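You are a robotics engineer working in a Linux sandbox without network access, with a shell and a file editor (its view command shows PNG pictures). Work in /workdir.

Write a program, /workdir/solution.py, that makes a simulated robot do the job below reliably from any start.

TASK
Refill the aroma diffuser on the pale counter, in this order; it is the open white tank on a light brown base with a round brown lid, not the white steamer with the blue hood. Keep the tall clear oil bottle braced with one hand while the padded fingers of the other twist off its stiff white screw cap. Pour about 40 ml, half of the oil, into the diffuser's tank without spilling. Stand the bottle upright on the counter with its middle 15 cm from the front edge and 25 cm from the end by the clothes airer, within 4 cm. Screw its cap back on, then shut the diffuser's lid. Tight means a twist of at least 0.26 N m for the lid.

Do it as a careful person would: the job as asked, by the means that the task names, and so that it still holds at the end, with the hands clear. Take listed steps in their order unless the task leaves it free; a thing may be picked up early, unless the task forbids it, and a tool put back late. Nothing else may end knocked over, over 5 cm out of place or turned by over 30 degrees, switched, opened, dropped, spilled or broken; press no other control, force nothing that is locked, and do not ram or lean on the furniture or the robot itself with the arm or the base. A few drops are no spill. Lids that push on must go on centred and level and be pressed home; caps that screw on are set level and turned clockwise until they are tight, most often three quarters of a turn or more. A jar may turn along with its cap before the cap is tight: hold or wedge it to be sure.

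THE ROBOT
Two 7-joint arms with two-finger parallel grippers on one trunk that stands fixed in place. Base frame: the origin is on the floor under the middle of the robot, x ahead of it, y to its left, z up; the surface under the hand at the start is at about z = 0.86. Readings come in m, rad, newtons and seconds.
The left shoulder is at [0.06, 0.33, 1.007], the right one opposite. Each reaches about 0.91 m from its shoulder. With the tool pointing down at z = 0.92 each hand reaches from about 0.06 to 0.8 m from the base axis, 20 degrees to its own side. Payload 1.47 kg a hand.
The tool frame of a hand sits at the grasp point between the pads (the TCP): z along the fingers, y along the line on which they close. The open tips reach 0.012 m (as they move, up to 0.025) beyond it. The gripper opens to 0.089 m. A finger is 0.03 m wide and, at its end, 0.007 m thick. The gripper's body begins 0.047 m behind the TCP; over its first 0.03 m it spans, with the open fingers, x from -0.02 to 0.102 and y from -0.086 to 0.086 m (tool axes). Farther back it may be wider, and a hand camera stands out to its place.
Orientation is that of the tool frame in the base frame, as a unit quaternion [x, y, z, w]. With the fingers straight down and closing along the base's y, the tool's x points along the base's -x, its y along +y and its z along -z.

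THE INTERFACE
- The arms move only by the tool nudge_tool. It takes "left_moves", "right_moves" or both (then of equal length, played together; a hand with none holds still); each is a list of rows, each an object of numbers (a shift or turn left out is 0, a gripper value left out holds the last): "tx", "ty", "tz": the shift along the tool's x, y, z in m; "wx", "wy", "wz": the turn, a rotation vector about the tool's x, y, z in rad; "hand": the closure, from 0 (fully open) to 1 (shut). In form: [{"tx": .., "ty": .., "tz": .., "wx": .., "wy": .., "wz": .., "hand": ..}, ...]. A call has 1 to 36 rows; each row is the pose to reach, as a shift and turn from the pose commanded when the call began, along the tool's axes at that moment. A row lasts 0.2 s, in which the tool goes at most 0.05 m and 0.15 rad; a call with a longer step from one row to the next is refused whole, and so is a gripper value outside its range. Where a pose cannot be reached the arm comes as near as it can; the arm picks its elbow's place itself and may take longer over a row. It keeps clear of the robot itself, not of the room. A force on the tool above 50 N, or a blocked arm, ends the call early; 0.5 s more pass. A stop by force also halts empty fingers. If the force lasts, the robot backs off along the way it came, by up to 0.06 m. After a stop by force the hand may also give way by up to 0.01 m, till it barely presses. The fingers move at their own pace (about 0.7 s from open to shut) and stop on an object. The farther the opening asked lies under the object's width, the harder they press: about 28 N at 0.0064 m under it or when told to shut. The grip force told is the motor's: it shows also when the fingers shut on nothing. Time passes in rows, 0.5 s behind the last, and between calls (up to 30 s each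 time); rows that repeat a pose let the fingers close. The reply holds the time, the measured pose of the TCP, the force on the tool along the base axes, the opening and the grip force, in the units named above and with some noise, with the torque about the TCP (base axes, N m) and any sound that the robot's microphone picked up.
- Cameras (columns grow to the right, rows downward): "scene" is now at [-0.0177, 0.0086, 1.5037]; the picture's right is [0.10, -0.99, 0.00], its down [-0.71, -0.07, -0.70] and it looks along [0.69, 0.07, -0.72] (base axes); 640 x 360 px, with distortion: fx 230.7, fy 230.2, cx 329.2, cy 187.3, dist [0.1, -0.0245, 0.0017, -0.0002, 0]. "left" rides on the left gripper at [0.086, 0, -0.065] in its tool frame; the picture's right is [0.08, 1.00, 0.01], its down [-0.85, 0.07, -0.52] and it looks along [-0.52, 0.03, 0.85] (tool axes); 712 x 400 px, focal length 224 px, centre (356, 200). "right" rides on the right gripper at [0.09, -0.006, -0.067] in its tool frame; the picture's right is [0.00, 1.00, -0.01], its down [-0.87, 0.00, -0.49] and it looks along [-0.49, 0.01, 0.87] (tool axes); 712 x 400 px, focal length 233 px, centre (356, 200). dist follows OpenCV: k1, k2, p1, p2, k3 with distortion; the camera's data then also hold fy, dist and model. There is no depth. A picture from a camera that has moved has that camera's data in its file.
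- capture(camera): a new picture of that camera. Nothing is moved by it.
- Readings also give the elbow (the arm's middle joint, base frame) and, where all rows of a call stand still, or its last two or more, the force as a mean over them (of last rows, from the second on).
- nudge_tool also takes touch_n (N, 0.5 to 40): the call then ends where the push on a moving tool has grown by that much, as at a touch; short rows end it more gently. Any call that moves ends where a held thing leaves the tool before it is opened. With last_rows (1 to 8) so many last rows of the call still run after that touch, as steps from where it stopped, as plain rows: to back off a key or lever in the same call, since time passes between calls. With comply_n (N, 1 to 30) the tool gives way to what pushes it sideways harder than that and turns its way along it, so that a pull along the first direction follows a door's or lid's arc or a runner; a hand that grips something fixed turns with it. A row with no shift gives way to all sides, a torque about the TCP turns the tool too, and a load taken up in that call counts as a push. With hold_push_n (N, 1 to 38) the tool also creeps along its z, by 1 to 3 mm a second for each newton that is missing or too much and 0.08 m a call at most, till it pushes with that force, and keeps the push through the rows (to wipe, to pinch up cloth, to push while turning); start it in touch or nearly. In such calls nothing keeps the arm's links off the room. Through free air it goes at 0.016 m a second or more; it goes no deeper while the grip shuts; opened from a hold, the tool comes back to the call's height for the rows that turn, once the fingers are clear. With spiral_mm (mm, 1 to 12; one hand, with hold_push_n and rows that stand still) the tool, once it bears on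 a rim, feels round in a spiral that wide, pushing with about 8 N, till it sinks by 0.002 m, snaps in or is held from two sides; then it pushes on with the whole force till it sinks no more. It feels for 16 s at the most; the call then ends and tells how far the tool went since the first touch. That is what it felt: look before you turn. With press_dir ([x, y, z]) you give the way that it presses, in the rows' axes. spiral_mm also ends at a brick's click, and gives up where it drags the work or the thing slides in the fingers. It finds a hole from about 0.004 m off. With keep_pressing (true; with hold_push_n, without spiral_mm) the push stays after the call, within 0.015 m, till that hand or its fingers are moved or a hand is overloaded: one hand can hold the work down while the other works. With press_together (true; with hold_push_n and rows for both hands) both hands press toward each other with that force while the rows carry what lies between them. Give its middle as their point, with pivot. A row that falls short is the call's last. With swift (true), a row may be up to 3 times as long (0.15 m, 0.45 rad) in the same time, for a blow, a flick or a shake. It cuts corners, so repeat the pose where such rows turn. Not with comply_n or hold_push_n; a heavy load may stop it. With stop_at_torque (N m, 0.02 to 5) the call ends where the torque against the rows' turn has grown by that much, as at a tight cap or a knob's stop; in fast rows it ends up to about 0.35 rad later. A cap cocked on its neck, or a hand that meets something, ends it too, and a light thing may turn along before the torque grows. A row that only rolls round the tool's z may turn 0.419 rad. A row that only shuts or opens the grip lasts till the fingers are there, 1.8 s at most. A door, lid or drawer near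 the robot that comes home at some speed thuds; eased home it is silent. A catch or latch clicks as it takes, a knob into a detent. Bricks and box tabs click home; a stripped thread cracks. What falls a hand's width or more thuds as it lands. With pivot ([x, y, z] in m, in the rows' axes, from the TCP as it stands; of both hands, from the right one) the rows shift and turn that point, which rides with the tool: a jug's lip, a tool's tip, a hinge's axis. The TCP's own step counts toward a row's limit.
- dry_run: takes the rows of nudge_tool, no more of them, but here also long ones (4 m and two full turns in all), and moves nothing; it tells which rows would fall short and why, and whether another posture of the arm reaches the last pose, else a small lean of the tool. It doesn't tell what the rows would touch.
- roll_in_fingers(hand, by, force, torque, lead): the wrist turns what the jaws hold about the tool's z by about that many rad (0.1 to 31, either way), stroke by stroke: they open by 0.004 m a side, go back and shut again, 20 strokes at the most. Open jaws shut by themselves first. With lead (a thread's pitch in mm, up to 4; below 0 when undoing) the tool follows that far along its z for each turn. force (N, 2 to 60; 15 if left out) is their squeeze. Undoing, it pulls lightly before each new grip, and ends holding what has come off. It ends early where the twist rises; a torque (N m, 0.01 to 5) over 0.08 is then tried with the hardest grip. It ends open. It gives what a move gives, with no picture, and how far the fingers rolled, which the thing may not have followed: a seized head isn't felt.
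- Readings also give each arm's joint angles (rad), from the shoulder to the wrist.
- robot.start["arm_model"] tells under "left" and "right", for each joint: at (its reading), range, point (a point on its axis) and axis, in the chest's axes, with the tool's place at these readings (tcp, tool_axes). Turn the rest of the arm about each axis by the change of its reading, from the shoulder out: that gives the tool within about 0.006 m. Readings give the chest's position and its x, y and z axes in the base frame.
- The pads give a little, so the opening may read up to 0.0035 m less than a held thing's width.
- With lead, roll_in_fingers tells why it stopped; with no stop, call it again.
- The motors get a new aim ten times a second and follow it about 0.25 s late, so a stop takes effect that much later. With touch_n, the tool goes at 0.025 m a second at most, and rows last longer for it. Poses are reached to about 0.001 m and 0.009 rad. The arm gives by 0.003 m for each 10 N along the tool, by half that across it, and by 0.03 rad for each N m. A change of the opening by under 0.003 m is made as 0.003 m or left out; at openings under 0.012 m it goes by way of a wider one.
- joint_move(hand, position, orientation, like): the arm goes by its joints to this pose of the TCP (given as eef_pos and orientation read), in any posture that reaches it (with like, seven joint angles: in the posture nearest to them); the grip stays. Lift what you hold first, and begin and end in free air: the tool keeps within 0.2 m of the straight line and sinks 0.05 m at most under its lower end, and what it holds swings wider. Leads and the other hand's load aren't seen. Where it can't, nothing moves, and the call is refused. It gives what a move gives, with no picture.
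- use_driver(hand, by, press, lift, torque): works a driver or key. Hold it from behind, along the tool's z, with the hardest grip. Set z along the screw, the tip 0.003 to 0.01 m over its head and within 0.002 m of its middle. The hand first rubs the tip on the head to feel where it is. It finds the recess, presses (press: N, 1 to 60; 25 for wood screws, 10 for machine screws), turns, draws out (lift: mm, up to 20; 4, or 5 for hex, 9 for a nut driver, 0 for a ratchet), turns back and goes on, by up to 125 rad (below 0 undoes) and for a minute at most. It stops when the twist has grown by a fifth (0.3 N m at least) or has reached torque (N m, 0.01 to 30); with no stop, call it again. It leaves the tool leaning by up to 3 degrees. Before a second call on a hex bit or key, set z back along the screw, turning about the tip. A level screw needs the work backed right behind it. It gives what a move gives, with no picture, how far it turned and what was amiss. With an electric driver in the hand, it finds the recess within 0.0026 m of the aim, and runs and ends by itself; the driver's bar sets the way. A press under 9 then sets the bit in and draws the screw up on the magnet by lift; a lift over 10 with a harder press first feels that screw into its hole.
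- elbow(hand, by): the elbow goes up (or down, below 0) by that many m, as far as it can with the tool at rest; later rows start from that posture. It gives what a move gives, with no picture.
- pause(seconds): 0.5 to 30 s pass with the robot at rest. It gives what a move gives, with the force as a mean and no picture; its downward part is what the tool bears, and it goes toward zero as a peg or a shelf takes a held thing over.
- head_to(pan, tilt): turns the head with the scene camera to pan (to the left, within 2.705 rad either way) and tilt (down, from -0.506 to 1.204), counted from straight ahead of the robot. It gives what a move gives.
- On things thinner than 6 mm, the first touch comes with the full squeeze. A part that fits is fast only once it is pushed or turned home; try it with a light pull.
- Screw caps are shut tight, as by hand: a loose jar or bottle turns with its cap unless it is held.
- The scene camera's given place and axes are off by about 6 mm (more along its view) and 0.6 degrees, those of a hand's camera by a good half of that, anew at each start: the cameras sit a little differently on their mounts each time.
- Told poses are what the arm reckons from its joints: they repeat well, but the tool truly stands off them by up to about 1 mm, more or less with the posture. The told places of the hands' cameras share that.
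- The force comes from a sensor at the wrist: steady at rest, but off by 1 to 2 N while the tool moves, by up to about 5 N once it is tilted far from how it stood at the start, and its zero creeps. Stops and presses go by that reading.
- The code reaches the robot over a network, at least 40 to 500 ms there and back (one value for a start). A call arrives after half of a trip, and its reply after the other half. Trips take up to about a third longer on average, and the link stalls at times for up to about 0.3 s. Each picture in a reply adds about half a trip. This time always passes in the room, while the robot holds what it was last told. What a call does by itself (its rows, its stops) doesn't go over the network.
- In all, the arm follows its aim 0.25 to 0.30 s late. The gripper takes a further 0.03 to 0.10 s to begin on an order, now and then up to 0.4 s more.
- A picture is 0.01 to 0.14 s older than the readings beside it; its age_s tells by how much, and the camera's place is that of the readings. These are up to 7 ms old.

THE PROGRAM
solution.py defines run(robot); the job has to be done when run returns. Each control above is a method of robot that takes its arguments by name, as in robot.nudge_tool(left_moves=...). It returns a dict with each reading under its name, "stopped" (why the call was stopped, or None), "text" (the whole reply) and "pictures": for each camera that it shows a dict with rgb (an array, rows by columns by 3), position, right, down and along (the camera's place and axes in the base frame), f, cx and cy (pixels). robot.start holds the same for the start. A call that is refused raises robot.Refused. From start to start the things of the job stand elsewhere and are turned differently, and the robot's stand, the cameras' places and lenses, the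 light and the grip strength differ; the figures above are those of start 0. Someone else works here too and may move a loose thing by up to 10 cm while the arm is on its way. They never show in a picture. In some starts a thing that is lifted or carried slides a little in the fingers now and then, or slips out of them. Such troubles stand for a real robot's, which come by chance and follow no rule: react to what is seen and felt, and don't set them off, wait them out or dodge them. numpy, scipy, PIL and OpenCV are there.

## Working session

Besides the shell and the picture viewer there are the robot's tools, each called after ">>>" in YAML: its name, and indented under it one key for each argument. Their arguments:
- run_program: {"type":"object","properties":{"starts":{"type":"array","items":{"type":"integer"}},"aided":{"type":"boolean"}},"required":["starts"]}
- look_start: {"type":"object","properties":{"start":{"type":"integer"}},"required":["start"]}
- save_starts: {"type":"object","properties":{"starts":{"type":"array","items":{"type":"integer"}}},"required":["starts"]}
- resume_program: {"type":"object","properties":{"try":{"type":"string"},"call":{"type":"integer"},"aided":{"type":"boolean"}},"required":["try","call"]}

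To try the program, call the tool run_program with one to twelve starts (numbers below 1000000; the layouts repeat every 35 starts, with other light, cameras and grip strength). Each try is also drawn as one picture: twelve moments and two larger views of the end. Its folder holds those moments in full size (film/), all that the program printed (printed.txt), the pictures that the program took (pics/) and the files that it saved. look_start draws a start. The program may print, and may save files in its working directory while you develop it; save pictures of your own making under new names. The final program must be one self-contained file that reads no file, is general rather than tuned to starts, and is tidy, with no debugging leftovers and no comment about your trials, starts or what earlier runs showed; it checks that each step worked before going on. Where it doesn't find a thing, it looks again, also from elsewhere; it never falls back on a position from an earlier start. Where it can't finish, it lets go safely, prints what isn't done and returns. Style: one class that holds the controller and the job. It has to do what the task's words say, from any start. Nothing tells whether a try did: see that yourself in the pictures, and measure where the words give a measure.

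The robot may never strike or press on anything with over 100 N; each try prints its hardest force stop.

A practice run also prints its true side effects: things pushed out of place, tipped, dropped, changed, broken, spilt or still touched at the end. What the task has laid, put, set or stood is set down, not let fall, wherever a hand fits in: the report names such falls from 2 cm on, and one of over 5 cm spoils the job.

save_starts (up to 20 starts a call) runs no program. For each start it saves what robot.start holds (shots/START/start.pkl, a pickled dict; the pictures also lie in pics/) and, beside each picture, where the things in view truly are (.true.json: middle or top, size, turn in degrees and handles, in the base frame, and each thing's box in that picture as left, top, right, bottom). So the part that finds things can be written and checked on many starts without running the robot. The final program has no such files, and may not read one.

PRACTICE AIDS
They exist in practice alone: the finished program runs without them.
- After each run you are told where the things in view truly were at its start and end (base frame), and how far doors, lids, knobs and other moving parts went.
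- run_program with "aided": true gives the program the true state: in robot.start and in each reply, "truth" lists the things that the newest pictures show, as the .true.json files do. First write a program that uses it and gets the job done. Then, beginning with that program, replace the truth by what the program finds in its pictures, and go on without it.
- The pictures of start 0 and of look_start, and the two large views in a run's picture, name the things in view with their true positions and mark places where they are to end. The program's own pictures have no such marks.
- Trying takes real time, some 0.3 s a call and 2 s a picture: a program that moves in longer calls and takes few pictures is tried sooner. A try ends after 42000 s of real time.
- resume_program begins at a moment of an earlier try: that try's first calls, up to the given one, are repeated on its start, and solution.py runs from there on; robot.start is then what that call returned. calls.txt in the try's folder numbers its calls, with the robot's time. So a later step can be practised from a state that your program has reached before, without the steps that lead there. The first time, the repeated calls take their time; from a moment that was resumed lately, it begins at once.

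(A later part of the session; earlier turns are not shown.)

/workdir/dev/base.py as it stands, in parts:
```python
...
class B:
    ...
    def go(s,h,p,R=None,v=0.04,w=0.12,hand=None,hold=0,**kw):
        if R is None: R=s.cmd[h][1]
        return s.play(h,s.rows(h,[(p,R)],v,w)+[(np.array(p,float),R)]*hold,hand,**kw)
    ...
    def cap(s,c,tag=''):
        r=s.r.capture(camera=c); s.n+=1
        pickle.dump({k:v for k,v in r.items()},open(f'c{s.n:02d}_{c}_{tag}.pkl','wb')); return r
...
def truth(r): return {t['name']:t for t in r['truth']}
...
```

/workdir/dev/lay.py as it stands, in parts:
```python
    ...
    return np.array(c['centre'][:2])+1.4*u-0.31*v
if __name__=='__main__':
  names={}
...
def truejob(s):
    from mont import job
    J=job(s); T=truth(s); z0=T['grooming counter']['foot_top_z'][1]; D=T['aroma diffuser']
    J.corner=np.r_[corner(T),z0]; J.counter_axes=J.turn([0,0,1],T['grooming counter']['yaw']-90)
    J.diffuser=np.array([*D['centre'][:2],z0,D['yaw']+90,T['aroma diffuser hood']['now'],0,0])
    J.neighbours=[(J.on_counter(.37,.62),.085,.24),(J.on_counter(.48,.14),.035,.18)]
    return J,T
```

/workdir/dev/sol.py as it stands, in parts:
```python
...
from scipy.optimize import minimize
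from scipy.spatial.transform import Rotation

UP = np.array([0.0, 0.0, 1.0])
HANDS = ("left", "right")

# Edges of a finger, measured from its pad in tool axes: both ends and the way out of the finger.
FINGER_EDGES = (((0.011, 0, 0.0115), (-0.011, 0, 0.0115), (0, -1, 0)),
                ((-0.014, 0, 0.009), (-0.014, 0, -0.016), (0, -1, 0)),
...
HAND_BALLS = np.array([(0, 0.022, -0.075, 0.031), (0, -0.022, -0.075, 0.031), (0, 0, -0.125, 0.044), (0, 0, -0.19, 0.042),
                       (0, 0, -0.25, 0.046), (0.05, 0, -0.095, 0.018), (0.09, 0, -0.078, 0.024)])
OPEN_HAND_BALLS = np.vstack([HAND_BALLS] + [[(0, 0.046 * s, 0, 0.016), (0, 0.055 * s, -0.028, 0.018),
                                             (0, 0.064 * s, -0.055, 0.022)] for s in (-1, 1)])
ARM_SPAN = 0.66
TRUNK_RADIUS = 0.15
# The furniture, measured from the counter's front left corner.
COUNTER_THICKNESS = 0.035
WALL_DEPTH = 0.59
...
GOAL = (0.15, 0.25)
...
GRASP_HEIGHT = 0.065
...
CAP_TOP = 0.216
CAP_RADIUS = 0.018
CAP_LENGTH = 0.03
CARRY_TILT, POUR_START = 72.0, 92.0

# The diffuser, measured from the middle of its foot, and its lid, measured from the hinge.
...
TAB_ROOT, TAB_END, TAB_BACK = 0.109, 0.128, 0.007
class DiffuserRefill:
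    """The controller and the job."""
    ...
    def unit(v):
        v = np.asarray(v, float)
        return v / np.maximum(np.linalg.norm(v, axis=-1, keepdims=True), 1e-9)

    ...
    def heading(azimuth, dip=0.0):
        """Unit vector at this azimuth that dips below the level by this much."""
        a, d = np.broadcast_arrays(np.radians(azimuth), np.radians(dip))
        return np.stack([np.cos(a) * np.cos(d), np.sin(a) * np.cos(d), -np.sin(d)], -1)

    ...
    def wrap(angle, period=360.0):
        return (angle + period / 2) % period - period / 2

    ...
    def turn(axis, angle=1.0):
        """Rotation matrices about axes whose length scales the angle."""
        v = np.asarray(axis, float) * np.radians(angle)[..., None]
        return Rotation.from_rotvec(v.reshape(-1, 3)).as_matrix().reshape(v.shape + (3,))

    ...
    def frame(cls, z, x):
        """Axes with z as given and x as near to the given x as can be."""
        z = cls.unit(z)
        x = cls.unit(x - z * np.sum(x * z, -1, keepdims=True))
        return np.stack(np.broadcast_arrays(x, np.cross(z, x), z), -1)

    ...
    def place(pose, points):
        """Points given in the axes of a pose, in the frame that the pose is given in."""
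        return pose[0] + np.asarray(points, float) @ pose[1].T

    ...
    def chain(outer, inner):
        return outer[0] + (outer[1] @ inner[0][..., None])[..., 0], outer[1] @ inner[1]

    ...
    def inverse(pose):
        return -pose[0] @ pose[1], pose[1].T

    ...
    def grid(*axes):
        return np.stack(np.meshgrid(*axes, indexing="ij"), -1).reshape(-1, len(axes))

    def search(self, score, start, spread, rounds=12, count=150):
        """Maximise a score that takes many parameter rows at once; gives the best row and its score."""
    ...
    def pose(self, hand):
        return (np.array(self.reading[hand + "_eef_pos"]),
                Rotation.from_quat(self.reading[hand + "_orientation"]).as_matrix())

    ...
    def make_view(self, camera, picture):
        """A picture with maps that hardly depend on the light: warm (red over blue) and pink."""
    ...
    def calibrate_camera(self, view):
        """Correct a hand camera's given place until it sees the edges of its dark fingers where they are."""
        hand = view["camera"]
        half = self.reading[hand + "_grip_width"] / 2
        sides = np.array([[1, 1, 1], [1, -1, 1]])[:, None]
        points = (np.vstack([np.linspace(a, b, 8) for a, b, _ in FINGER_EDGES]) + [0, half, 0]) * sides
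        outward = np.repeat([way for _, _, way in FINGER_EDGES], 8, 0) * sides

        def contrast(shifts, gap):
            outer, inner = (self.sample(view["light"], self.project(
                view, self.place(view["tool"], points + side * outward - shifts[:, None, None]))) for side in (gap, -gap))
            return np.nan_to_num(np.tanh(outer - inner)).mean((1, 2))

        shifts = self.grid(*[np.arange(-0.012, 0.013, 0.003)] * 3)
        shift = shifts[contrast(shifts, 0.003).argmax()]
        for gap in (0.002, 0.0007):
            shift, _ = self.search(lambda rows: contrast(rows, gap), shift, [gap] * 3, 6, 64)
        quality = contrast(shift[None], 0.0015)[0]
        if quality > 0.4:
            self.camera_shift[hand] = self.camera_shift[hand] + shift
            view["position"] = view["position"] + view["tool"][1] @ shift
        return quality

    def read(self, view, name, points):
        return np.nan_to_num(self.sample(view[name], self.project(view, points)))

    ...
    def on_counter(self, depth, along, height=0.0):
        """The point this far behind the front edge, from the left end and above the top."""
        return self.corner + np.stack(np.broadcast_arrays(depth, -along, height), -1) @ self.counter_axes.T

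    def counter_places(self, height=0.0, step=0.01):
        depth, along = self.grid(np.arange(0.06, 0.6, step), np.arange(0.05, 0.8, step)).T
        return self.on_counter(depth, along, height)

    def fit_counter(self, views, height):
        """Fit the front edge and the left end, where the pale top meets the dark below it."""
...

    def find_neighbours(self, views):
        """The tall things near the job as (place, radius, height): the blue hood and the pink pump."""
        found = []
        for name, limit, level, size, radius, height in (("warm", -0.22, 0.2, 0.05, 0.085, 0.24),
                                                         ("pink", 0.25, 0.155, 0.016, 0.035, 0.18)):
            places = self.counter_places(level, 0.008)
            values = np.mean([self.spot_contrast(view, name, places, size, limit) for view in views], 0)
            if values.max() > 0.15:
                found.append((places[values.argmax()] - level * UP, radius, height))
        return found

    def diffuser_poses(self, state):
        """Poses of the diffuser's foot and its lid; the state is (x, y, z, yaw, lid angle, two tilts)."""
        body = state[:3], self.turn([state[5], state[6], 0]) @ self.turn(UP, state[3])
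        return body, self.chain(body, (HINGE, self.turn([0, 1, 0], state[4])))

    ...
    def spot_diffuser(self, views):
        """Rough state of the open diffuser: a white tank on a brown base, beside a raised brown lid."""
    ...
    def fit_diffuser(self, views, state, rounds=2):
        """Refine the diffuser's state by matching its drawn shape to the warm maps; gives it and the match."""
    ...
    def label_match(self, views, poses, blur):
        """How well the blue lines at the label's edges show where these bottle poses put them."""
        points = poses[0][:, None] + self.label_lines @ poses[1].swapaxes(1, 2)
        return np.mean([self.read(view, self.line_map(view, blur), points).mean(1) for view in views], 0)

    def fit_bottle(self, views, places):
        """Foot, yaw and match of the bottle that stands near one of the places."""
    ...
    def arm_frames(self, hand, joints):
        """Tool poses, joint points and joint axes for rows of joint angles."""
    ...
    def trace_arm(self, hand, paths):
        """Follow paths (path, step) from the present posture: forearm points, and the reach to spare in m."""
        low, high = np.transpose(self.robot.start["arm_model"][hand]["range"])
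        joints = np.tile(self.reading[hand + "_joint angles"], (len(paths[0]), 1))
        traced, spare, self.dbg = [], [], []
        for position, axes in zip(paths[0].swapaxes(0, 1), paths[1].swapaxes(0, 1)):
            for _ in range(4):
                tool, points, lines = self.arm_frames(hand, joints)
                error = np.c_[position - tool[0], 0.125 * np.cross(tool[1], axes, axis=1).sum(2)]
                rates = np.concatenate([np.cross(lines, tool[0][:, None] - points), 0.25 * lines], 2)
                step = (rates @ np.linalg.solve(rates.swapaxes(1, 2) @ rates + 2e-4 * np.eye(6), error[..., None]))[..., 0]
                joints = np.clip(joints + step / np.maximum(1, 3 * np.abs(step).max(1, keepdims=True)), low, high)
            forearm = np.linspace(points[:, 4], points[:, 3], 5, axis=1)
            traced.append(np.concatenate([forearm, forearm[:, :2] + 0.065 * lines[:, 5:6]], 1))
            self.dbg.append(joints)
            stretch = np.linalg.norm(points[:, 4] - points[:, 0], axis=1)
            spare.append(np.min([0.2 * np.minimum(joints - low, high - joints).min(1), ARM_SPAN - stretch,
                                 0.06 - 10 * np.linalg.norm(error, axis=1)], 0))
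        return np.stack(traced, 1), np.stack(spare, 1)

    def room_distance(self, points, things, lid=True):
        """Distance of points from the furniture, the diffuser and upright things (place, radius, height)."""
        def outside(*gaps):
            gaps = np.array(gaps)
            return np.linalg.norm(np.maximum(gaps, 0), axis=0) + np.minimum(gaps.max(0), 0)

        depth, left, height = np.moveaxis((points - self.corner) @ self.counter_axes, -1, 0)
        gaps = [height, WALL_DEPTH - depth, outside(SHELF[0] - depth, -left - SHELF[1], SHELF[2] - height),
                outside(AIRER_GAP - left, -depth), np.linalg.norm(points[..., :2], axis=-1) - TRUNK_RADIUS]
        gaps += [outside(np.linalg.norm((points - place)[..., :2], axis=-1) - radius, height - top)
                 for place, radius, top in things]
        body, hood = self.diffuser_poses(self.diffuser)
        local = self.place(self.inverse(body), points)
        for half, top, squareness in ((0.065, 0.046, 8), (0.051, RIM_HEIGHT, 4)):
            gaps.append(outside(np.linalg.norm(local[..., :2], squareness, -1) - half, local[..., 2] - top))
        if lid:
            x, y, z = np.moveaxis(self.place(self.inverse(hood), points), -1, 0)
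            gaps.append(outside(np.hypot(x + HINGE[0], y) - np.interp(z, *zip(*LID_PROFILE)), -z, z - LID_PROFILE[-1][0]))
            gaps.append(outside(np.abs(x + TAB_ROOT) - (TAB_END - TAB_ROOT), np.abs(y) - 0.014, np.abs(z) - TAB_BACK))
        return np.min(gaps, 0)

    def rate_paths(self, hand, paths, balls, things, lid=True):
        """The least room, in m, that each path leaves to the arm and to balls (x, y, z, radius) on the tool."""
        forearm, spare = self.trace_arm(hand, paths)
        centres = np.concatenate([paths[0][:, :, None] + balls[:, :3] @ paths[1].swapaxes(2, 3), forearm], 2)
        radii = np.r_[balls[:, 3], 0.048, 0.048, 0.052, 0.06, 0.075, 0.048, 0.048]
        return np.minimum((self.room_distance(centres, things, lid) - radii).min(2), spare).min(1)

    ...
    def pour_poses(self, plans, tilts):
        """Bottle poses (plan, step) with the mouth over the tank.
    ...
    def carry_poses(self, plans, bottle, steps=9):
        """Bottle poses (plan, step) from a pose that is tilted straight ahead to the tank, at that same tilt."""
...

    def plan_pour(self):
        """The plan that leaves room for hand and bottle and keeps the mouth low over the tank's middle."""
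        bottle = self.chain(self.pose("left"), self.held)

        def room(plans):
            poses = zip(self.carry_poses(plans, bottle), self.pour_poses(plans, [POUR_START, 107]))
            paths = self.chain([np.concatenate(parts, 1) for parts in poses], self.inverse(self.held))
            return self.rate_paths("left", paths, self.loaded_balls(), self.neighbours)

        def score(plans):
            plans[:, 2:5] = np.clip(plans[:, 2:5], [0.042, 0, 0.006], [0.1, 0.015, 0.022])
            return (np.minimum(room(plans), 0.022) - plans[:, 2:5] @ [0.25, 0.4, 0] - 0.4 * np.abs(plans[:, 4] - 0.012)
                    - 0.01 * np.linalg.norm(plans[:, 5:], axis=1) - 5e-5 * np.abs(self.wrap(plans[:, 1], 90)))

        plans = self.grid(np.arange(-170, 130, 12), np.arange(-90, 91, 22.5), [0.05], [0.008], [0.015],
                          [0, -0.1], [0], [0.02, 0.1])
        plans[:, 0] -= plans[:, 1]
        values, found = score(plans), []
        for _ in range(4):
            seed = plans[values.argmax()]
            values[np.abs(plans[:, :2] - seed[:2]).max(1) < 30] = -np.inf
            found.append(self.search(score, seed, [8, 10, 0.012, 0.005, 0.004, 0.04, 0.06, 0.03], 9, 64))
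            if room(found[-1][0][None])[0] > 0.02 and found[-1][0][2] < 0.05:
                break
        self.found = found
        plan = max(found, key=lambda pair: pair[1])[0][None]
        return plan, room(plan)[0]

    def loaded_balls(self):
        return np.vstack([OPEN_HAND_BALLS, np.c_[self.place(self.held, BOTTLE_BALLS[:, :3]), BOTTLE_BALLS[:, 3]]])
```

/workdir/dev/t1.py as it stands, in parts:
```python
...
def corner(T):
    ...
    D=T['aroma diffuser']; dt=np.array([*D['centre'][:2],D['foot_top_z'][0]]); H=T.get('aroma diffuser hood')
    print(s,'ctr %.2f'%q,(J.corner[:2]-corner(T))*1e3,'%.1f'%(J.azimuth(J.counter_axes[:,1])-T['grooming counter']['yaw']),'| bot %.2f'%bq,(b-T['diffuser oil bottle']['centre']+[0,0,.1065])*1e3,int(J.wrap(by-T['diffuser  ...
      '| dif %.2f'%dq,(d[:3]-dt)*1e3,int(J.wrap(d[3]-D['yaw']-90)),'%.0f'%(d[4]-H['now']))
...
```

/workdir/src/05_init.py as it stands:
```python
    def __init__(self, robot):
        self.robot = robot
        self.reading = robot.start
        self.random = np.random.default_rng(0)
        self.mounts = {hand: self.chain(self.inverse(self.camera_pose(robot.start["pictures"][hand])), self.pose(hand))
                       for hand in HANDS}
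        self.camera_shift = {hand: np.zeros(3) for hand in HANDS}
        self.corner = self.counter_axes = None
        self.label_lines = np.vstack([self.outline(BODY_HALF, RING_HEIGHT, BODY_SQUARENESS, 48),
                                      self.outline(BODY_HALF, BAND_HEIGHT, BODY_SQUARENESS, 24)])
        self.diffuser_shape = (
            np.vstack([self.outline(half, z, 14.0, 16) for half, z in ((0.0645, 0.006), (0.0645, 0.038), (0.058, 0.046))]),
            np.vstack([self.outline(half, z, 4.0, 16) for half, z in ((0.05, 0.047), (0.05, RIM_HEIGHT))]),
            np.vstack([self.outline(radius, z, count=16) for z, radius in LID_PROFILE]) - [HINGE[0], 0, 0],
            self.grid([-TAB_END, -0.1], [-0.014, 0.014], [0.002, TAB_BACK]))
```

```bash
cd /workdir && cat >> src/35_bottle.py <<'E'
    def fit_held(self, view):
        """The bottle's pose in the left hand's axes, and the match; the grip flattens it a little."""
        grasp = self.place(self.held, GRASP_HEIGHT * UP)

        def poses(rows):
            axes = self.turn(rows[:, 3:6]) @ self.held[1]
            return grasp + rows[:, :3] - GRASP_HEIGHT * axes[..., 2], axes

        def match(rows, blur):
            flatten = np.eye(3) - np.diag([0, 1, 0]) * rows[:, 6, None, None]
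            return self.label_match([view], self.chain((view["tool"][0], view["tool"][1] @ flatten), poses(rows)), blur)

        usual, spread = np.array([0, 0, 0, 0, 0, 0, 0.08]), np.array([0.01, 0.001, 0.005, 3, 6, 1, 0.015])
        row = usual
        for blur, scale in ((7, 1.0), (3, 0.4), (1.5, 0.15)):
            row, _ = self.search(lambda rows: match(rows, blur) - 0.006 * np.sum(((rows - usual) / spread) ** 2, 1),
                                 row, scale * spread, 10, 160)
        return tuple(part[0] for part in poses(row[None])), match(row[None], 1.5)[0]

E
cat > src/45_motion.py <<'E'
    # ------------------------------------------------------------------ moving

    @staticmethod
    def angle_between(first, second):
        return np.degrees(Rotation.from_matrix(first.T @ second).magnitude())

    @staticmethod
    def blend(poses, shares):
        """The poses at fractional indices into a list of poses."""
        marks = np.arange(len(poses))
        positions = np.transpose([np.interp(shares, marks, column) for column in zip(*(p for p, _ in poses))])
        return positions, Slerp(marks, Rotation.from_matrix([axes for _, axes in poses]))(shares).as_matrix()

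    def routes(self, hand, pose_lists, steps=5):
        """Paths (path, step) from where the hand is through each list of poses."""
        paths = [self.blend([self.pose(hand), *poses], np.arange(1, steps * len(poses) + 1) / steps) for poses in pose_lists]
        return tuple(np.array(part) for part in zip(*paths))

    def follow(self, hand, poses, speed=0.18, spin=36.0, touch=None):
        """Go through the poses, easing in and out. With a touch force, tells whether that ended the move."""
        poses = [self.pose(hand), *poses]
        times = np.cumsum([0] + [1e-4 + max(np.linalg.norm(b[0] - a[0]) / speed, self.angle_between(a[1], b[1]) / spin)
                                 for a, b in zip(poses, poses[1:])])
        marks = np.linspace(0, times[-1], int(times[-1] / (29 * ROW_TIME)) + 2)
        for begin, end in zip(marks, marks[1:]):
            count = int((end - begin) / ROW_TIME) + 3
            pace = np.minimum(np.minimum(np.arange(1, count + 1), np.arange(count, 0, -1)), 3)
            moments = begin + (end - begin) * np.cumsum([*pace, 0]) / pace.sum()
            shifts, turns = self.chain(self.inverse(self.pose(hand)),
                                       self.blend(poses, np.interp(moments, times, np.arange(len(poses)))))
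            rows = [dict(zip(("tx", "ty", "tz", "wx", "wy", "wz"), row))
                    for row in np.c_[shifts, Rotation.from_matrix(turns).as_rotvec()].tolist()]
            self.reading = self.robot.nudge_tool(**{hand + "_moves": rows}, **({"touch_n": touch} if touch else {}))
            if self.reading["stopped"]:
                if touch and "force on the tool changed" in self.reading["stopped"]:
                    return True
                raise RuntimeError(self.reading["stopped"])
        position, axes = self.pose(hand)
        if np.linalg.norm(position - poses[-1][0]) > 0.015 or self.angle_between(axes, poses[-1][1]) > 5:
            raise RuntimeError(f"the {hand} hand did not get where it should")
        return False

    def shift(self, hand, by, **options):
        position, axes = self.pose(hand)
        return self.follow(hand, [(position + by, axes)], **options)

    def grip(self, hand, closure):
        self.reading = self.robot.nudge_tool(**{hand + "_moves": [{"hand": closure}] * 2})
        return self.width(hand)

    def width(self, hand):
        return self.reading[hand + "_grip_width"]

    def pointing(self, azimuth, dip=0.0):
        """Tool axes with the fingers along this heading; the camera is on top, or below past a dip of 90."""
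        return self.frame(self.heading(azimuth, dip), self.heading(azimuth, dip - 90))

    def go_to_post(self, hand):
        """Take a hand to its waiting place, from which its camera overlooks the work."""
        post = {"left": (self.on_counter(0.17, 0.15, 0.23), self.pointing(-80, 5)),
                "right": (self.on_counter(0.15, 0.64, 0.33), self.pointing(-135, 135))}[hand]
        self.follow(hand, [post])

E
cat > src/50_take.py <<'E'
    # ------------------------------------------------------------------ looking round

    def survey(self):
        """Calibrate the hand cameras, then find the counter and what stands on it."""
        views = [self.make_view(*pair) for pair in self.robot.start["pictures"].items()]
        for view in views:
            if view["camera"] in HANDS:
                self.calibrate_camera(view)
        pan, tilt = self.reading["head pan, tilt"]
        for glance in (0.4, -0.4, None):
            if self.fit_counter(views, COUNTER_HEIGHT) > 0.1:
                break
            if glance is None:
                raise RuntimeError("the counter's corner was not found")
            self.reading = self.robot.head_to(pan=pan + glance, tilt=tilt + 0.15)
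            views.append(self.look("scene"))
        for hand in HANDS[::-1]:
            self.go_to_post(hand)
        later = [self.look(camera) for camera in CAMERAS]
        self.fit_counter(views + later, COUNTER_HEIGHT)
        self.neighbours = self.find_neighbours(views + later)
        self.find_diffuser(later)

    def find_diffuser(self, views):
        """Find the open diffuser where it was last seen or anywhere else; tells how far its tank has moved."""
        known = [] if self.diffuser is None else [self.diffuser]
        for pan in (0.3, -0.3, None):
            state, match = max((self.fit_diffuser(views, guess) for guess in [*known, self.spot_diffuser(views)]),
                               key=lambda pair: pair[1])
            if match > 0.4:
                self.diffuser = state
                return np.linalg.norm(state[:2] - known[0][:2]) if known else 0.0
            if pan is None:
                raise RuntimeError("the diffuser was not found")
            self.reading = self.robot.head_to(pan=pan, tilt=0.7)
            views = [self.look("scene"), self.look("right")]

    def find_bottle(self, cameras=("left",)):
        """Foot and yaw of the standing bottle, looked for from the waiting places too if need be."""
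        for attempt in range(3):
            foot, yaw, match = self.fit_bottle([self.look(camera) for camera in cameras], self.counter_places(0, 0.008))
            if match > 0.12:
                return foot, yaw
            if attempt == 0:
                for hand in HANDS:
                    self.shift(hand, -0.05 * self.pose(hand)[1][:, 2])
                    self.go_to_post(hand)
            else:
                self.follow("left", [(self.on_counter(0.2, 0.2, 0.33), self.pointing(-80, 35))])
            cameras = HANDS
        raise RuntimeError("the bottle was not found standing")

    # ------------------------------------------------------------------ taking the bottle

    def approach_poses(self, foot, azimuth):
        """The left hand's stations on its way to the bottle; the last is the grasp."""
        grasp, between = foot + GRASP_HEIGHT * UP, (azimuth - 85) / 2
        return [(grasp - back * self.heading(a) + rise * UP, self.pointing(a))
                for a, back, rise in ((between, 0.17, 0.1), (azimuth, 0.125, 0.04), (azimuth, 0.08, 0), (azimuth, 0.001, 0))]

    def above_cap(self, foot, azimuth=-180.0, rise=0.0):
        return foot + (CAP_GRIP_HEIGHT + rise) * UP, self.pointing(azimuth, 90)

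    def rate_grasps(self, feet, azimuths):
        """The room for the left hand to take the bottle from these sides and for the right to reach its cap."""
        ways = self.routes("left", [self.approach_poses(*pair) for pair in zip(feet, azimuths)], 3)
        tops = self.routes("right", [[self.above_cap(foot, rise=0.05)] for foot in feet])
        return np.minimum(self.rate_paths("left", ways, OPEN_HAND_BALLS, self.neighbours),
                          self.rate_paths("right", tops, HAND_BALLS, self.neighbours, first=-1))

    def take_bottle(self):
        """Close the left hand on two flat sides of the bottle, looking anew at each station on the way."""
        station, seen = 0, None
        for _ in range(24):
            foot, yaw = self.find_bottle()
            if station and np.linalg.norm(foot - seen) > 0.025:
                self.shift("left", 0.04 * UP - 0.05 * self.pose("left")[1][:, 2])
                station = 0
                continue
            seen = foot
            if station >= 2:
                self.corner[2] = foot[2]
            if station == 0:
                faces = self.wrap(yaw + 90, 90) - 90
                skews = np.array([0, -4, 4, -8, 8])
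                room = self.rate_grasps([foot] * len(skews), faces + skews)
                best = np.argmax(np.minimum(room, 0.015) - 0.001 * np.abs(skews))
                if room[best] < 0.01:
                    self.reset_bottle(foot, yaw)
                    continue
                azimuth, skew = faces + skews[best], skews[best]
            azimuth += self.wrap(yaw + skew - azimuth, 90)
            poses = self.approach_poses(foot, azimuth)
            if station < len(poses) - 1:
                self.follow("left", [poses[station]], 0.12)
                station += 1
            elif self.follow("left", [(poses[-1][0] - 0.06 * self.heading(azimuth), poses[-1][1]), poses[-1]], touch=8) \
                    or not self.close_on_bottle(foot, azimuth - skew):
                self.grip("left", 0.0)
                self.follow("left", poses[-2::-1], 0.1)
                station = 0
            else:
                return
        raise RuntimeError("the bottle could not be taken")

    def close_on_bottle(self, foot, yaw):
        self.held = self.chain(self.inverse(self.pose("left")), (foot, self.turn(UP, yaw)))
        self.held[0][1] = 0
        if self.grip("left", 1.0) < 0.055:
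            return False
        self.held, match = self.fit_held(self.look("left"))
        return match > 0.12

    def reset_bottle(self, foot, yaw):
        """With the right hand on its cap, stand the bottle so that the left hand can get at it."""
        options = self.grid(np.arange(-0.12, 0.05, 0.04), np.arange(-0.12, 0.13, 0.04), [-100, -88, -76])
        feet = foot + options * [1, 1, 0]
        depth = (feet - self.corner) @ self.counter_axes[:, 0]
        room = np.min([self.rate_grasps(feet, options[:, 2]), depth - 0.08, np.full(len(feet), 0.018),
                       self.room_distance(feet + 0.09 * UP, self.neighbours) - 0.06], 0)
        twists = self.wrap(options[:, 2] - yaw, 90)
        best = np.argmax(room - 0.05 * np.linalg.norm(options[:, :2], axis=1) - 1e-4 * np.abs(options[:, 2] + 88))
        first, last = -170 - twists[best] / 2, -170 + twists[best] / 2
        for _ in range(4):
            self.follow("right", [self.above_cap(foot, first, 0.06)])
            seen, (foot, _) = foot, self.find_bottle(HANDS)
            if np.linalg.norm(foot - seen) < 0.015:
                break
        self.follow("right", [self.above_cap(foot, first, rise) for rise in (0.04, 0)], 0.05)
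        if self.grip("right", 1.0) > 0.03:
            goal = np.array([*feet[best, :2], foot[2]])
            self.follow("right", [self.above_cap(foot, first, 0.008), self.above_cap(goal, last, 0.008)], 0.06, 25)
            self.shift("right", -0.012 * UP, speed=0.008, touch=4)
        self.grip("right", 0.0)
        self.shift("right", 0.05 * UP)
        self.go_to_post("right")

E
cat > src/55_cap.py <<'E'
    # ------------------------------------------------------------------ the cap

    def bottle_pose(self):
        return self.chain(self.pose("left"), self.held)

    def on_neck(self, rise=0.0):
        """The right hand's pose on the cap of the held bottle, or so far above it."""
        return self.place(self.bottle_pose(), self.neck_offset + (CAP_GRIP_HEIGHT + rise) * UP), self.pointing(-180, 90)

    def holds_cap(self):
        return abs(self.width("right") - 2 * CAP_RADIUS) < 0.005

    def unscrew_cap(self):
        self.follow("right", [self.on_neck(0.05)])
        self.follow("right", [self.on_neck()], 0.05)
        for _ in range(3):
            self.grip("right", 1.0)
            if not self.holds_cap():
                raise RuntimeError("the fingers missed the cap")
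            self.reading = self.robot.roll_in_fingers(hand="right", by=-12, force=60, lead=-3, torque=2.0)
            if "come off" in (self.reading["stopped"] or ""):
                break
        self.neck_offset = self.place(self.inverse(self.bottle_pose()), self.pose("right")[0]) * [1, 1, 0]
        self.grip("right", 1.0)
        if self.shift("right", 0.04 * UP, touch=10) or not self.holds_cap():
            raise RuntimeError("the cap did not come off")
        self.follow("right", [self.on_neck(0.06)])
        self.go_to_post("right")

    def seat_cap(self):
        """Lower the cap over the neck. Where it lands on the rim, the torque tells which way to go."""
        for _ in range(8):
            self.follow("right", [self.on_neck(0.036)], 0.05)
            self.reading = self.robot.pause(seconds=0.5)
            free = np.array(self.reading["right_ft_torque"])
            self.follow("right", [self.on_neck(-0.006)], 0.01, touch=5)
            if self.pose("right")[0][2] < self.on_neck(0.016)[0][2]:
                return
            self.shift("right", -0.003 * UP, speed=0.01)
            lean = np.cross(UP, np.array(self.reading["right_ft_torque"]) - free)
            self.shift("right", 0.007 * UP, speed=0.03)
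            self.neck_offset = self.neck_offset + 0.002 * self.unit(lean) @ self.bottle_pose()[1]
        raise RuntimeError("the cap does not go over the neck")

    def screw_cap_on(self):
        if not self.holds_cap():
            raise RuntimeError("the cap has slipped from the fingers")
        self.follow("right", [self.on_neck(0.06)])
        self.seat_cap()
        for _ in range(3):
            self.reading = self.robot.roll_in_fingers(hand="right", by=12, force=60, lead=3, torque=CAP_TORQUE)
            if "rose to the torque" in (self.reading["stopped"] or ""):
                break
        else:
            raise RuntimeError("the cap does not get tight")
        self.grip("right", 0.0)
        self.shift("right", 0.04 * UP)
        self.unwind("right")
        self.go_to_post("right")
        self.release_bottle()

    def unwind(self, hand):
        """Roll a hand that points down back to its usual turn, by the way that its last joint allows."""
        model = self.robot.start["arm_model"][hand]
        position, axes = self.pose(hand)
        joint = np.degrees(model["at"][6] - self.reading[hand + "_joint angles"][6]) * np.sign(model["axis"][6][2])
        angle = joint + self.wrap(-180 - self.azimuth(axes[:, 0]) - joint)
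        self.follow(hand, [(position, self.turn(UP, share * angle) @ axes) for share in (1 / 3, 2 / 3, 1)], spin=40)

    def release_bottle(self):
        self.grip("left", 0.0)
        self.held = None
        self.shift("left", -0.085 * self.pose("left")[1][:, 2], speed=0.06)
        self.shift("left", 0.23 * UP)

E
python - <<'E'
p='/workdir/src/55_cap.py'; s=open(p).read()
s=s.replace('''        self.follow("right", [self.on_neck(0.06)])
        self.go_to_post("right")
''','''        self.unwind("right")
        self.go_to_post("right")
''')
open(p,'w').write(s)
p='/workdir/src/40_arm.py'; s=open(p).read()
s=s.replace('things, lid=True):\n        """The least room, in m, that each path leaves to the arm and to balls (x, y, z, radius) on the tool."""','things, lid=True, first=0):\n        """The least room, in m, that each path leaves to the arm and to balls on the tool, from a step on."""')
s=s.replace('''        return np.minimum((self.room_distance(centres, things, lid) - radii).min(2), spare).min(1)''','''        return np.minimum((self.room_distance(centres[:, first:], things, lid) - radii).min((1, 2)), spare[:, first:].min(1))''')
open(p,'w').write(s)
p='/workdir/src/00_head.py'; s=open(p).read()
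s=s.replace('import Rotation','import Rotation, Slerp').replace('HANDS = ("left", "right")\n','HANDS = ("left", "right")\nCAMERAS = ("scene", *HANDS)\nROW_TIME = 0.2\n')
s=s.replace('COUNTER_THICKNESS =','COUNTER_HEIGHT = 0.86\nCOUNTER_THICKNESS =').replace('CAP_RADIUS = 0.018\n','CAP_RADIUS = 0.0185\nCAP_GRIP_HEIGHT = 0.208\nCAP_TORQUE = 0.42\n')
s=s.replace('CARRY_TILT, POUR_START = 72.0, 92.0\n','''# Its hollow: height, half width and squareness of the cross section.
HOLLOW = np.array([(0.002, 0.03, 3.15), (0.008, 0.0365, 3.15), (0.122, 0.0365, 3.15), (0.145, 0.027, 2.6),
                   (0.17, 0.0135, 2.0), (0.213, 0.0135, 2.0)])
CARRY_TILT, POUR_START = 72.0, 92.0
DOSE = 40.0
''')
open(p,'w').write(s)
p='/workdir/src/05_init.py'; s=open(p).read()
s=s.replace('''        self.corner = self.counter_axes = None
''','''        self.corner = self.counter_axes = self.diffuser = self.held = None
        self.neighbours = []
        self.neck_offset = np.zeros(3)
''')
open(p,'w').write(s)
p='/workdir/src/60_pour.py'; s=open(p).read()
a=s.index('    def plan_pour'); b=s.index('    def loaded_balls')
s=s[:a]+'''    def plan_pour(self):
        """The plan that leaves room for hand and bottle and keeps the mouth low over the tank's middle."""
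        def room(plans, first=0):
            poses = zip(self.carry_poses(plans, self.bottle_pose()), self.pour_poses(plans, [POUR_START, 107]))
            paths = self.chain([np.concatenate(parts, 1) for parts in poses], self.inverse(self.held))
            return self.rate_paths("left", paths, self.loaded_balls(), self.neighbours, first=first)

        def score(plans, first=0):
            plans[:, 2:5] = np.clip(plans[:, 2:5], [0.042, 0, 0.008], [0.1, 0.014, 0.022])
            return (np.minimum(room(plans, first), 0.02) - plans[:, 2:5] @ [0.15, 0.4, 0] - 0.4 * np.abs(plans[:, 4] - 0.012)
                    - 0.01 * np.linalg.norm(plans[:, 5:], axis=1) - 5e-5 * np.abs(self.wrap(plans[:, 1], 90)))

        plans = self.grid(np.arange(-170, 130, 10), np.arange(-105, 106, 15), [0.045, 0.09], [0.008], [0.014], [0], [0], [0])
        plans[:, 0] -= plans[:, 1]
        bows = self.grid([0], [0], [0], [0], [0], [0, -0.07, -0.14], [0, -0.08, 0.08, 0.16], [0.01, 0.06, 0.11])
        values, found = score(plans, -3), []
        for _ in range(4):
            plan = plans[values.argmax()]
            values[np.abs(plans[:, :2] - plan[:2]).max(1) < 30] = -np.inf
            plan, _ = self.search(lambda rows: score(rows, -3), plan, [8, 10, 0.015, 0.005, 0.004, 0, 0, 0], 8, 64)
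            plan = plan + bows[score(plan + bows).argmax()]
            found.append(self.search(score, plan, [2, 2, 0.004, 0.001, 0.001, 0.03, 0.03, 0.02], 6, 64))
            if found[-1][1] > 0.01:
                break
        self.found = found
        plan = max(found, key=lambda pair: pair[1])[0][None]
        return plan, room(plan)[0]

'''+s[b:]
s+='''    def carry(self, poses, speed=0.12, spin=30.0):
        """Move the held bottle through poses (step)."""
        self.follow("left", list(zip(*self.chain(poses, self.inverse(self.held)))), speed, spin)

    def ready_poses(self, *tilts):
        """Bottle poses (step) in the free air over the front of the counter, tilted straight ahead."""
        axes = self.turn(UP, -85) @ self.turn([0, 1, 0], np.array(tilts, float))
        return self.on_counter(0.14, 0.26, 0.2) - GRASP_HEIGHT * axes[..., 2], axes

    def check_hold(self):
        """See how the bottle sits in the fingers now; gives the view."""
        view = self.look("left")
        held, match = self.fit_held(view)
        if match > 0.12:
            self.held = held
        return view

    def pour_oil(self):
        self.shift("left", 0.03 * UP, speed=0.04)
        self.check_hold()
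        self.carry(self.ready_poses(30, CARRY_TILT))
        self.check_hold()
        for _ in range(3):
            self.find_diffuser([self.look(camera) for camera in ("scene", "right")])
            plan, room = self.plan_pour()
            if room < 0.003:
                raise RuntimeError("there is no room to pour")
            way = [part[0] for part in self.carry_poses(plan, self.bottle_pose())]
            self.carry(way)
            self.check_hold()
            if self.find_diffuser([self.look("right")]) < 0.015:
                self.tip(plan, 103.0)
                done = True
            else:
                done = False
            self.carry([np.concatenate([part[::-1], end]) for part, end in zip(way, self.ready_poses(CARRY_TILT))])
            self.check_hold()
            if done:
                break
        self.carry(self.ready_poses(0))

    def tip(self, plan, tilt):
        def through(tilts, spin):
            self.carry([part[0] for part in self.pour_poses(plan, tilts)], spin=spin)

        through([82, POUR_START], 20)
        through([tilt], 8)
        self.reading = self.robot.pause(seconds=1.5)
        through([POUR_START], 25)
        through([82, CARRY_TILT], 25)

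    def stand_bottle(self):
        self.check_hold()
        goal = self.on_counter(*GOAL)
        self.carry((goal[None] + 0.012 * UP, self.turn(UP, np.array([-88.0]))))
        self.check_hold()
        self.carry((goal[None] + 0.007 * UP, self.turn(UP, np.array([-88.0]))))
        if not self.shift("left", -0.025 * UP, speed=0.008, touch=4):
            raise RuntimeError("the bottle did not meet the counter")
        self.check_hold()
        self.neighbours.append((goal, 0.045, CAP_TOP))

'''
open(p,'w').write(s)
E
cat > src/70_lid.py <<'E'
    # ------------------------------------------------------------------ the diffuser's lid

    def lid_poses(self, axes, angles):
        """Tool poses that put the lowest edge of the shut fingertips behind the lid's tab at these angles."""
        edge = axes @ [-0.014 * np.clip(5 * axes[2, 0], -1, 1), 0, SHUT_TIP]
        poses = []
        for angle in angles:
            lid = self.diffuser_poses(np.r_[self.diffuser[:4], angle, self.diffuser[5:]])[1]
            cos, sin, _ = 0.007 * self.heading(angle)
            poses.append((self.place(lid, [-TAB_PUSH - cos, 0, TAB_BACK + sin]) - edge, axes))
        return poses

    def plan_lid(self):
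        """The hand and its axes for pushing the tab: it has room, and it points nearly along the hinge."""
        options = self.grid([-90, 90], np.arange(-40, 41, 8), np.arange(15, 91, 12.5), [0, 1])
        azimuths = self.diffuser[3] + options[:, 0] + options[:, 1] + 180 * options[:, 3]
        all_axes = self.pointing(azimuths, np.where(options[:, 3], 180 - options[:, 2], options[:, 2]))
        askew = np.abs(all_axes[:, :, 2] @ self.heading(self.diffuser[3])) + np.abs(options[:, 1]) / 200
        found = []
        for hand in HANDS:
            arcs = [self.lid_poses(axes, [self.diffuser[4] + 12, 60, 30, 0]) for axes in all_axes]
            paths = self.routes(hand, [[(arc[0][0] + 0.05 * UP, arc[0][1]), *arc] for arc in arcs], 4)
            room = self.rate_paths(hand, paths, HAND_BALLS, self.neighbours, lid=False)
            values = np.minimum(room, 0.025) - 0.03 * askew + 2e-5 * options[:, 2]
            found.append((values.max(), room[values.argmax()], hand, all_axes[values.argmax()]))
        self.found = [(round(v, 3), round(r, 3), h, options[np.argmin(np.abs(all_axes - a).sum((1, 2)))]) for v, r, h, a in found]
        return max(found, key=lambda entry: entry[0])[1:]

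    def shut_lid(self):
        self.find_diffuser([self.look(camera) for camera in CAMERAS])
        room, hand, axes = self.plan_lid()
        if room < 0:
            raise RuntimeError("the lid is out of reach")
        home = self.pose(hand)
        behind = self.lid_poses(axes, [self.diffuser[4] + 12])[0][0]
        self.follow(hand, [(behind + 0.06 * UP - 0.07 * axes[:, 2], axes)])
        self.find_diffuser([self.look(camera) for camera in CAMERAS])
        self.grip(hand, 1.0)
        arc = self.lid_poses(axes, np.linspace(self.diffuser[4] + 12, 8, 14))
        self.follow(hand, [(arc[0][0] + 0.04 * UP, axes)])
        if not self.follow(hand, arc, touch=6):
            self.follow(hand, self.lid_poses(axes, [0, -6]), 0.008, touch=5)
        self.shift(hand, 0.03 * UP - 0.012 * self.heading(self.diffuser[3]), speed=0.05)
        self.shift(hand, 0.14 * UP - 0.05 * axes[:, 2])
        self.grip(hand, 0.0)
        self.diffuser[4] = 0
        self.find_diffuser([self.look(camera) for camera in CAMERAS])
        self.follow(hand, [home])

E
cat > src/80_job.py <<'E'
    # ------------------------------------------------------------------ the job

    def run(self):
        self.survey()
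        self.take_bottle()
        self.unscrew_cap()
        self.pour_oil()
        self.stand_bottle()
        self.screw_cap_on()
        self.shut_lid()


def run(robot):
    DiffuserRefill(robot).run()
E
sed -i 's/^TAB_ROOT, TAB_END, TAB_BACK = .*/TAB_ROOT, TAB_PUSH, TAB_END, TAB_BACK = 0.109, 0.118, 0.128, 0.007/; s/^ARM_SPAN = 0.66/SHUT_TIP = 0.025\nARM_SPAN = 0.66/' src/00_head.py
dev/build.sh; cat > dev/mock.py <<'E'
# kinematic mock: checks planning/motion logic with true places, no pictures
from mont import *; from lay import *; import time,sol,traceback
from scipy.spatial.transform import Rotation as Rot
np.set_printoptions(precision=2,suppress=True,linewidth=200); UP=np.array([0,0,1.])
class Bot:
    class Refused(Exception): pass
    def __init__(s,st): s.start=st; s.r={k:v for k,v in st.items() if k!='pictures'}; s.t=0; s.worst={}
    def nudge_tool(s,touch_n=None,**kw):
        (k,rows),=kw.items(); h=k.split('_')[0]; J=s.J; assert len(rows)<=36
        A=np.array([[r.get(c,0) for c in('tx','ty','tz','wx','wy','wz')] for r in rows]); R=Rot.from_rotvec(np.vstack([[0,0,0],A[:,3:]]))
        assert np.linalg.norm(np.diff(np.vstack([[0,0,0],A[:,:3]]),axis=0),axis=1).max()<=.05 and (R[:-1].inv()*R[1:]).magnitude().max()<=(.15 if np.abs(A[:,:5]).max()>0 else .419)
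        P=J.chain(J.pose(h),(A[:,:3],R[1:].as_matrix())); fa,sp=J.trace_arm(h,(P[0][None],P[1][None])); q=J.dbg[-1]
        room=J.rate_paths(h,(P[0][None],P[1][None]),J.loaded_balls()[np.r_[:13,14:19]] if h=='left' and J.held is not None else sol.HAND_BALLS,s.nb)[0]
        who=[f.name for f in traceback.extract_stack() if f.filename.endswith('sol.py')][1]
        s.worst[who]=min(s.worst.get(who,99),int(room*1e3))
        (p,Rm),_,_=J.arm_frames(h,q); s.r=dict(s.r); s.r.update({h+'_eef_pos':p[0],h+'_orientation':Rot.from_matrix(Rm[0]).as_quat(),h+'_joint angles':q[0],'stopped':None})
        if 'hand' in rows[-1]: s.r[h+'_grip_width']=max(.089*(1-rows[-1]['hand']),.066 if h=='left' else .037)
        if touch_n and touch_n<=5 and who!='shut_lid': s.r['stopped']='the force on the tool changed'
        s.t+=.2*len(rows)+.7; return s.r
    def roll_in_fingers(s,**k): s.t+=30; return dict(s.r,stopped='come off, rose to the torque')
    def pause(s,seconds): s.t+=seconds; return s.r
class M(sol.DiffuserRefill):
    def look(s,c): return None
    def survey(s):
        for h in('right','left'): s.go_to_post(h)
    def find_diffuser(s,*a,**k): return 0
    def find_bottle(s,*a,**k): return s.bot
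    def fit_held(s,v): return s.held,1
    def plan_pour(s):
        r=super().plan_pour(); s.log.append(('pour',int(r[1]*1e3),(r[0][0]*[1,1,1e3,1e3,1e3,1e2,1e2,1e2]).round().astype(int).tolist())); return r
    def plan_lid(s):
        r=super().plan_lid(); f=max(s.found,key=lambda e:e[0]); s.log.append((f[2],int(f[1]*1e3),f[3].astype(int).tolist())); return r
    def grip(s,h,c):
        if h=='right' and s.held is None and len(s.neighbours)==2:
            if c: s.g=s.pose(h)
            else: p,R=s.pose(h); d=(p-s.g[0])*[1,1,0]; a=s.azimuth(R[:,0])-s.azimuth(s.g[1][:,0]); s.bot=(s.bot[0]+d,s.bot[1]+a); s.log.append(('reset',(d[:2]*100).round().tolist(),int(s.wrap(a))))
        return super().grip(h,c)
if __name__=='__main__':
  for n in [int(a) for a in sys.argv[1:]] or range(35):
    if not truth(n): continue
    K,T=truejob(n); b=Bot(K.robot.start); J=b.J=M(b); J.log=[]; b.nb=list(K.neighbours)
    for k in('corner','counter_axes','diffuser','neighbours'): setattr(J,k,getattr(K,k))
    J.bot=np.array(T['diffuser oil bottle']['centre'])-[0,0,.1065],T['diffuser oil bottle']['yaw']
    try: J.run()
    except RuntimeError as e: J.log.append(str(e))
    print(n,int(b.t),list(b.worst.values()),str(J.log).replace(' ',''))
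E
cd dev; time python mock.py
```

```text
0 205 [0, -30, 0, 21, 1, 1, 11] [('reset',[-0.0,-0.0],43),('pour',21,[-13,-90,42,0,12,0,0,0]),('right',38,[90,0,40,0])]
1 185 [-186, -82, 26, 21, 1, -1937] [('reset',[-4.0,-0.0],-18),('reset',[-4.0,0.0],0),('pour',22,[-1,-90,42,0,12,0,0,0]),'therighthanddidnotgetwhereitshould']
2 61 [-283, -2096] [('reset',[-4.0,-4.0],-11),('reset',[-4.0,0.0],0),('reset',[0.0,-4.0],0),'therighthanddidnotgetwhereitshould']
4 182 [-186, 13, 3, 21, 1, -30, 3] [('pour',22,[-21,-90,42,0,12,0,0,0]),('left',32,[90,-8,65,0])]
5 199 [0, 6, 9, 20, 1, -19, 2] [('reset',[-4.0,-0.0],15),('pour',20,[-21,-90,45,0,12,0,0,0]),('left',20,[-90,40,52,0])]
6 186 [-77, 18, 0, 21, 1, -5, 22] [('pour',22,[-11,-90,42,0,12,0,0,0]),('left',27,[90,16,40,1])]
7 198 [-69, 0, 0, 14, 1, -37, -163] [('reset',[-4.0,-4.0],-37),('pour',15,[10,-52,100,0,12,0,0,0]),('left',1,[-90,-40,40,1]),'thelefthanddidnotgetwhereitshould']
8 177 [-197, 2, 0, 21, 1, -43] [('reset',[-4.0,0.0],-38),('pour',21,[36,-19,42,0,12,0,0,0]),('right',-8,[-90,-16,15,1]),'thelidisoutofreach']
9 181 [-197, 18, 6, 20, 1, -18, 15] [('pour',20,[-68,90,44,0,12,0,0,0]),('left',18,[90,-32,40,0])]
10 202 [-255, -12, 0, 20, -26, -47, 38] [('reset',[-4.0,-12.0],-33),('pour',20,[-23,-90,43,0,12,0,0,0]),('left',25,[90,-24,52,0])]
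11 178 [-21, 19, 3, 21, 1, -17, -139] [('pour',20,[4,0,42,0,12,0,0,0]),('left',21,[-90,-8,52,1]),'thelefthanddidnotgetwhereitshould']
12 198 [-224, -6, 6, 21, 1, -35, 5] [('reset',[-8.0,-4.0],44),('pour',21,[0,-90,42,0,12,0,0,0]),('left',34,[-90,0,27,0])]
13 198 [-27, -14, 0, 20, 1, 1, 5] [('reset',[-0.0,-0.0],38),('pour',20,[-37,-90,45,0,12,0,0,0]),('left',28,[-90,0,27,0])]
14 123 [-215, -63, -41, 21, 0, -2075] [('reset',[-8.0,-4.0],0),('pour',21,[-30,-90,42,0,12,0,0,0]),'therighthanddidnotgetwhereitshould']
15 204 [-8, 0, 7, 19, 1, -26, 28] [('reset',[-0.0,-0.0],21),('pour',21,[-13,-90,42,0,12,0,0,0]),('right',38,[90,0,52,0])]
16 186 [-180, 18, 5, 21, 1, -93, 7] [('pour',21,[-2,-90,42,0,12,0,0,0]),('right',12,[90,-40,27,0])]
17 79 [-12, -192, -2090] [('reset',[-0.0,0.0],14),'therighthanddidnotgetwhereitshould']
18 26 [-31, -1955] [('reset',[-4.0,-4.0],-37),'therighthanddidnotgetwhereitshould']
19 186 [1, 18, 5, 21, 1, -54, 11] [('pour',21,[-11,-90,42,0,12,0,0,0]),('right',17,[90,0,52,0])]
20 150 [-126, 15, -73, 16, 1, -1952] [('pour',22,[-18,-90,42,0,12,0,0,0]),'therighthanddidnotgetwhereitshould']
21 199 [-109, -47, -14, 21, 1, -50, -1469] [('reset',[-0.0,-0.0],22),('pour',20,[46,-16,42,0,13,-4,-2,-1]),('right',20,[-90,8,52,0]),'therighthanddidnotgetwhereitshould']
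22 180 [-152, 18, 5, 20, 1, -23, -50] [('pour',20,[-14,-90,45,0,12,0,0,0]),('left',4,[-90,-8,40,0])]
24 413 [-205, -124] [('reset',[-4.0,-12.0],-21),('reset',[-0.0,-0.0],0),('reset',[0.0,0.0],0),('reset',[0.0,-0.0],0),('reset',[-0.0,0.0],0),('reset',[-0.0,0.0],0),('reset',[0.0,0.0],0),('reset',[0.0,-0.0],0),('reset',[0.0,0.0],0),('reset',[-0.0,0.0],0),('reset',[0.0,-0.0],0),('reset',[0.0,-0.0],0),('reset',[0.0,0.0],0),('reset',[0.0,-0.0],0),('reset',[-0.0,0.0],0),('reset',[-0.0,-0.0],0),('reset',[-0.0,0.0],0),('reset',[-0.0,-0.0],0),('reset',[0.0,-0.0],0),('reset',[0.0,-0.0],0),('reset',[-0.0,-0.0],0),('reset',[0.0,-0.0],0),('reset',[0.0,-0.0],0),('reset',[-0.0,0.0],0),'thebottlecouldnotbetaken']
26 183 [-52, 18, 0, 21, 1, 0, 5] [('pour',22,[13,-90,42,0,12,0,0,0]),('right',29,[90,0,40,1])]
27 199 [-147, -28, 0, 20, 1, 0, 3] [('reset',[-0.0,0.0],21),('pour',20,[-9,-90,45,0,12,0,0,0]),('right',25,[-90,40,15,1])]
28 198 [-243, 0, 0, -40, -85, -87, -459] [('reset',[-12.0,-12.0],-18),('pour',22,[11,-90,42,0,12,0,0,0]),('right',26,[90,0,52,1]),'therighthanddidnotgetwhereitshould']
29 201 [-20, 0, 0, 21, 1, 1, -46] [('reset',[-4.0,-0.0],20),('pour',20,[40,-11,42,0,12,0,0,0]),('right',21,[-90,-16,52,1])]
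30 156 [0, 18, 0, 20, 1, 1] [('pour',20,[-4,-54,92,0,12,0,0,0]),('right',-8,[-90,-8,52,1]),'thelidisoutofreach']
31 187 [-88, 18, 6, 20, 1, -12, 21] [('pour',20,[-11,-90,42,0,12,0,0,0]),('right',31,[90,0,52,0])]
32 199 [-46, 1, 0, 19, 1, -7, -43] [('reset',[-4.0,0.0],-23),('pour',19,[-8,-90,44,0,12,0,0,0]),('left',3,[-90,-8,40,0])]
33 178 [-185, 18, 0, 10, 1, 1, -42] [('pour',21,[-48,0,42,0,12,0,2,3]),('left',30,[90,0,65,0])]
34 155 [-118, 18, 7, 17, 1, -28] [('pour',17,[-46,35,100,0,13,0,0,2]),('left',-28,[90,0,15,0]),'thelidisoutofreach']
real	1m12.973s
user	1m12.284s
sys	0m0.622s
```

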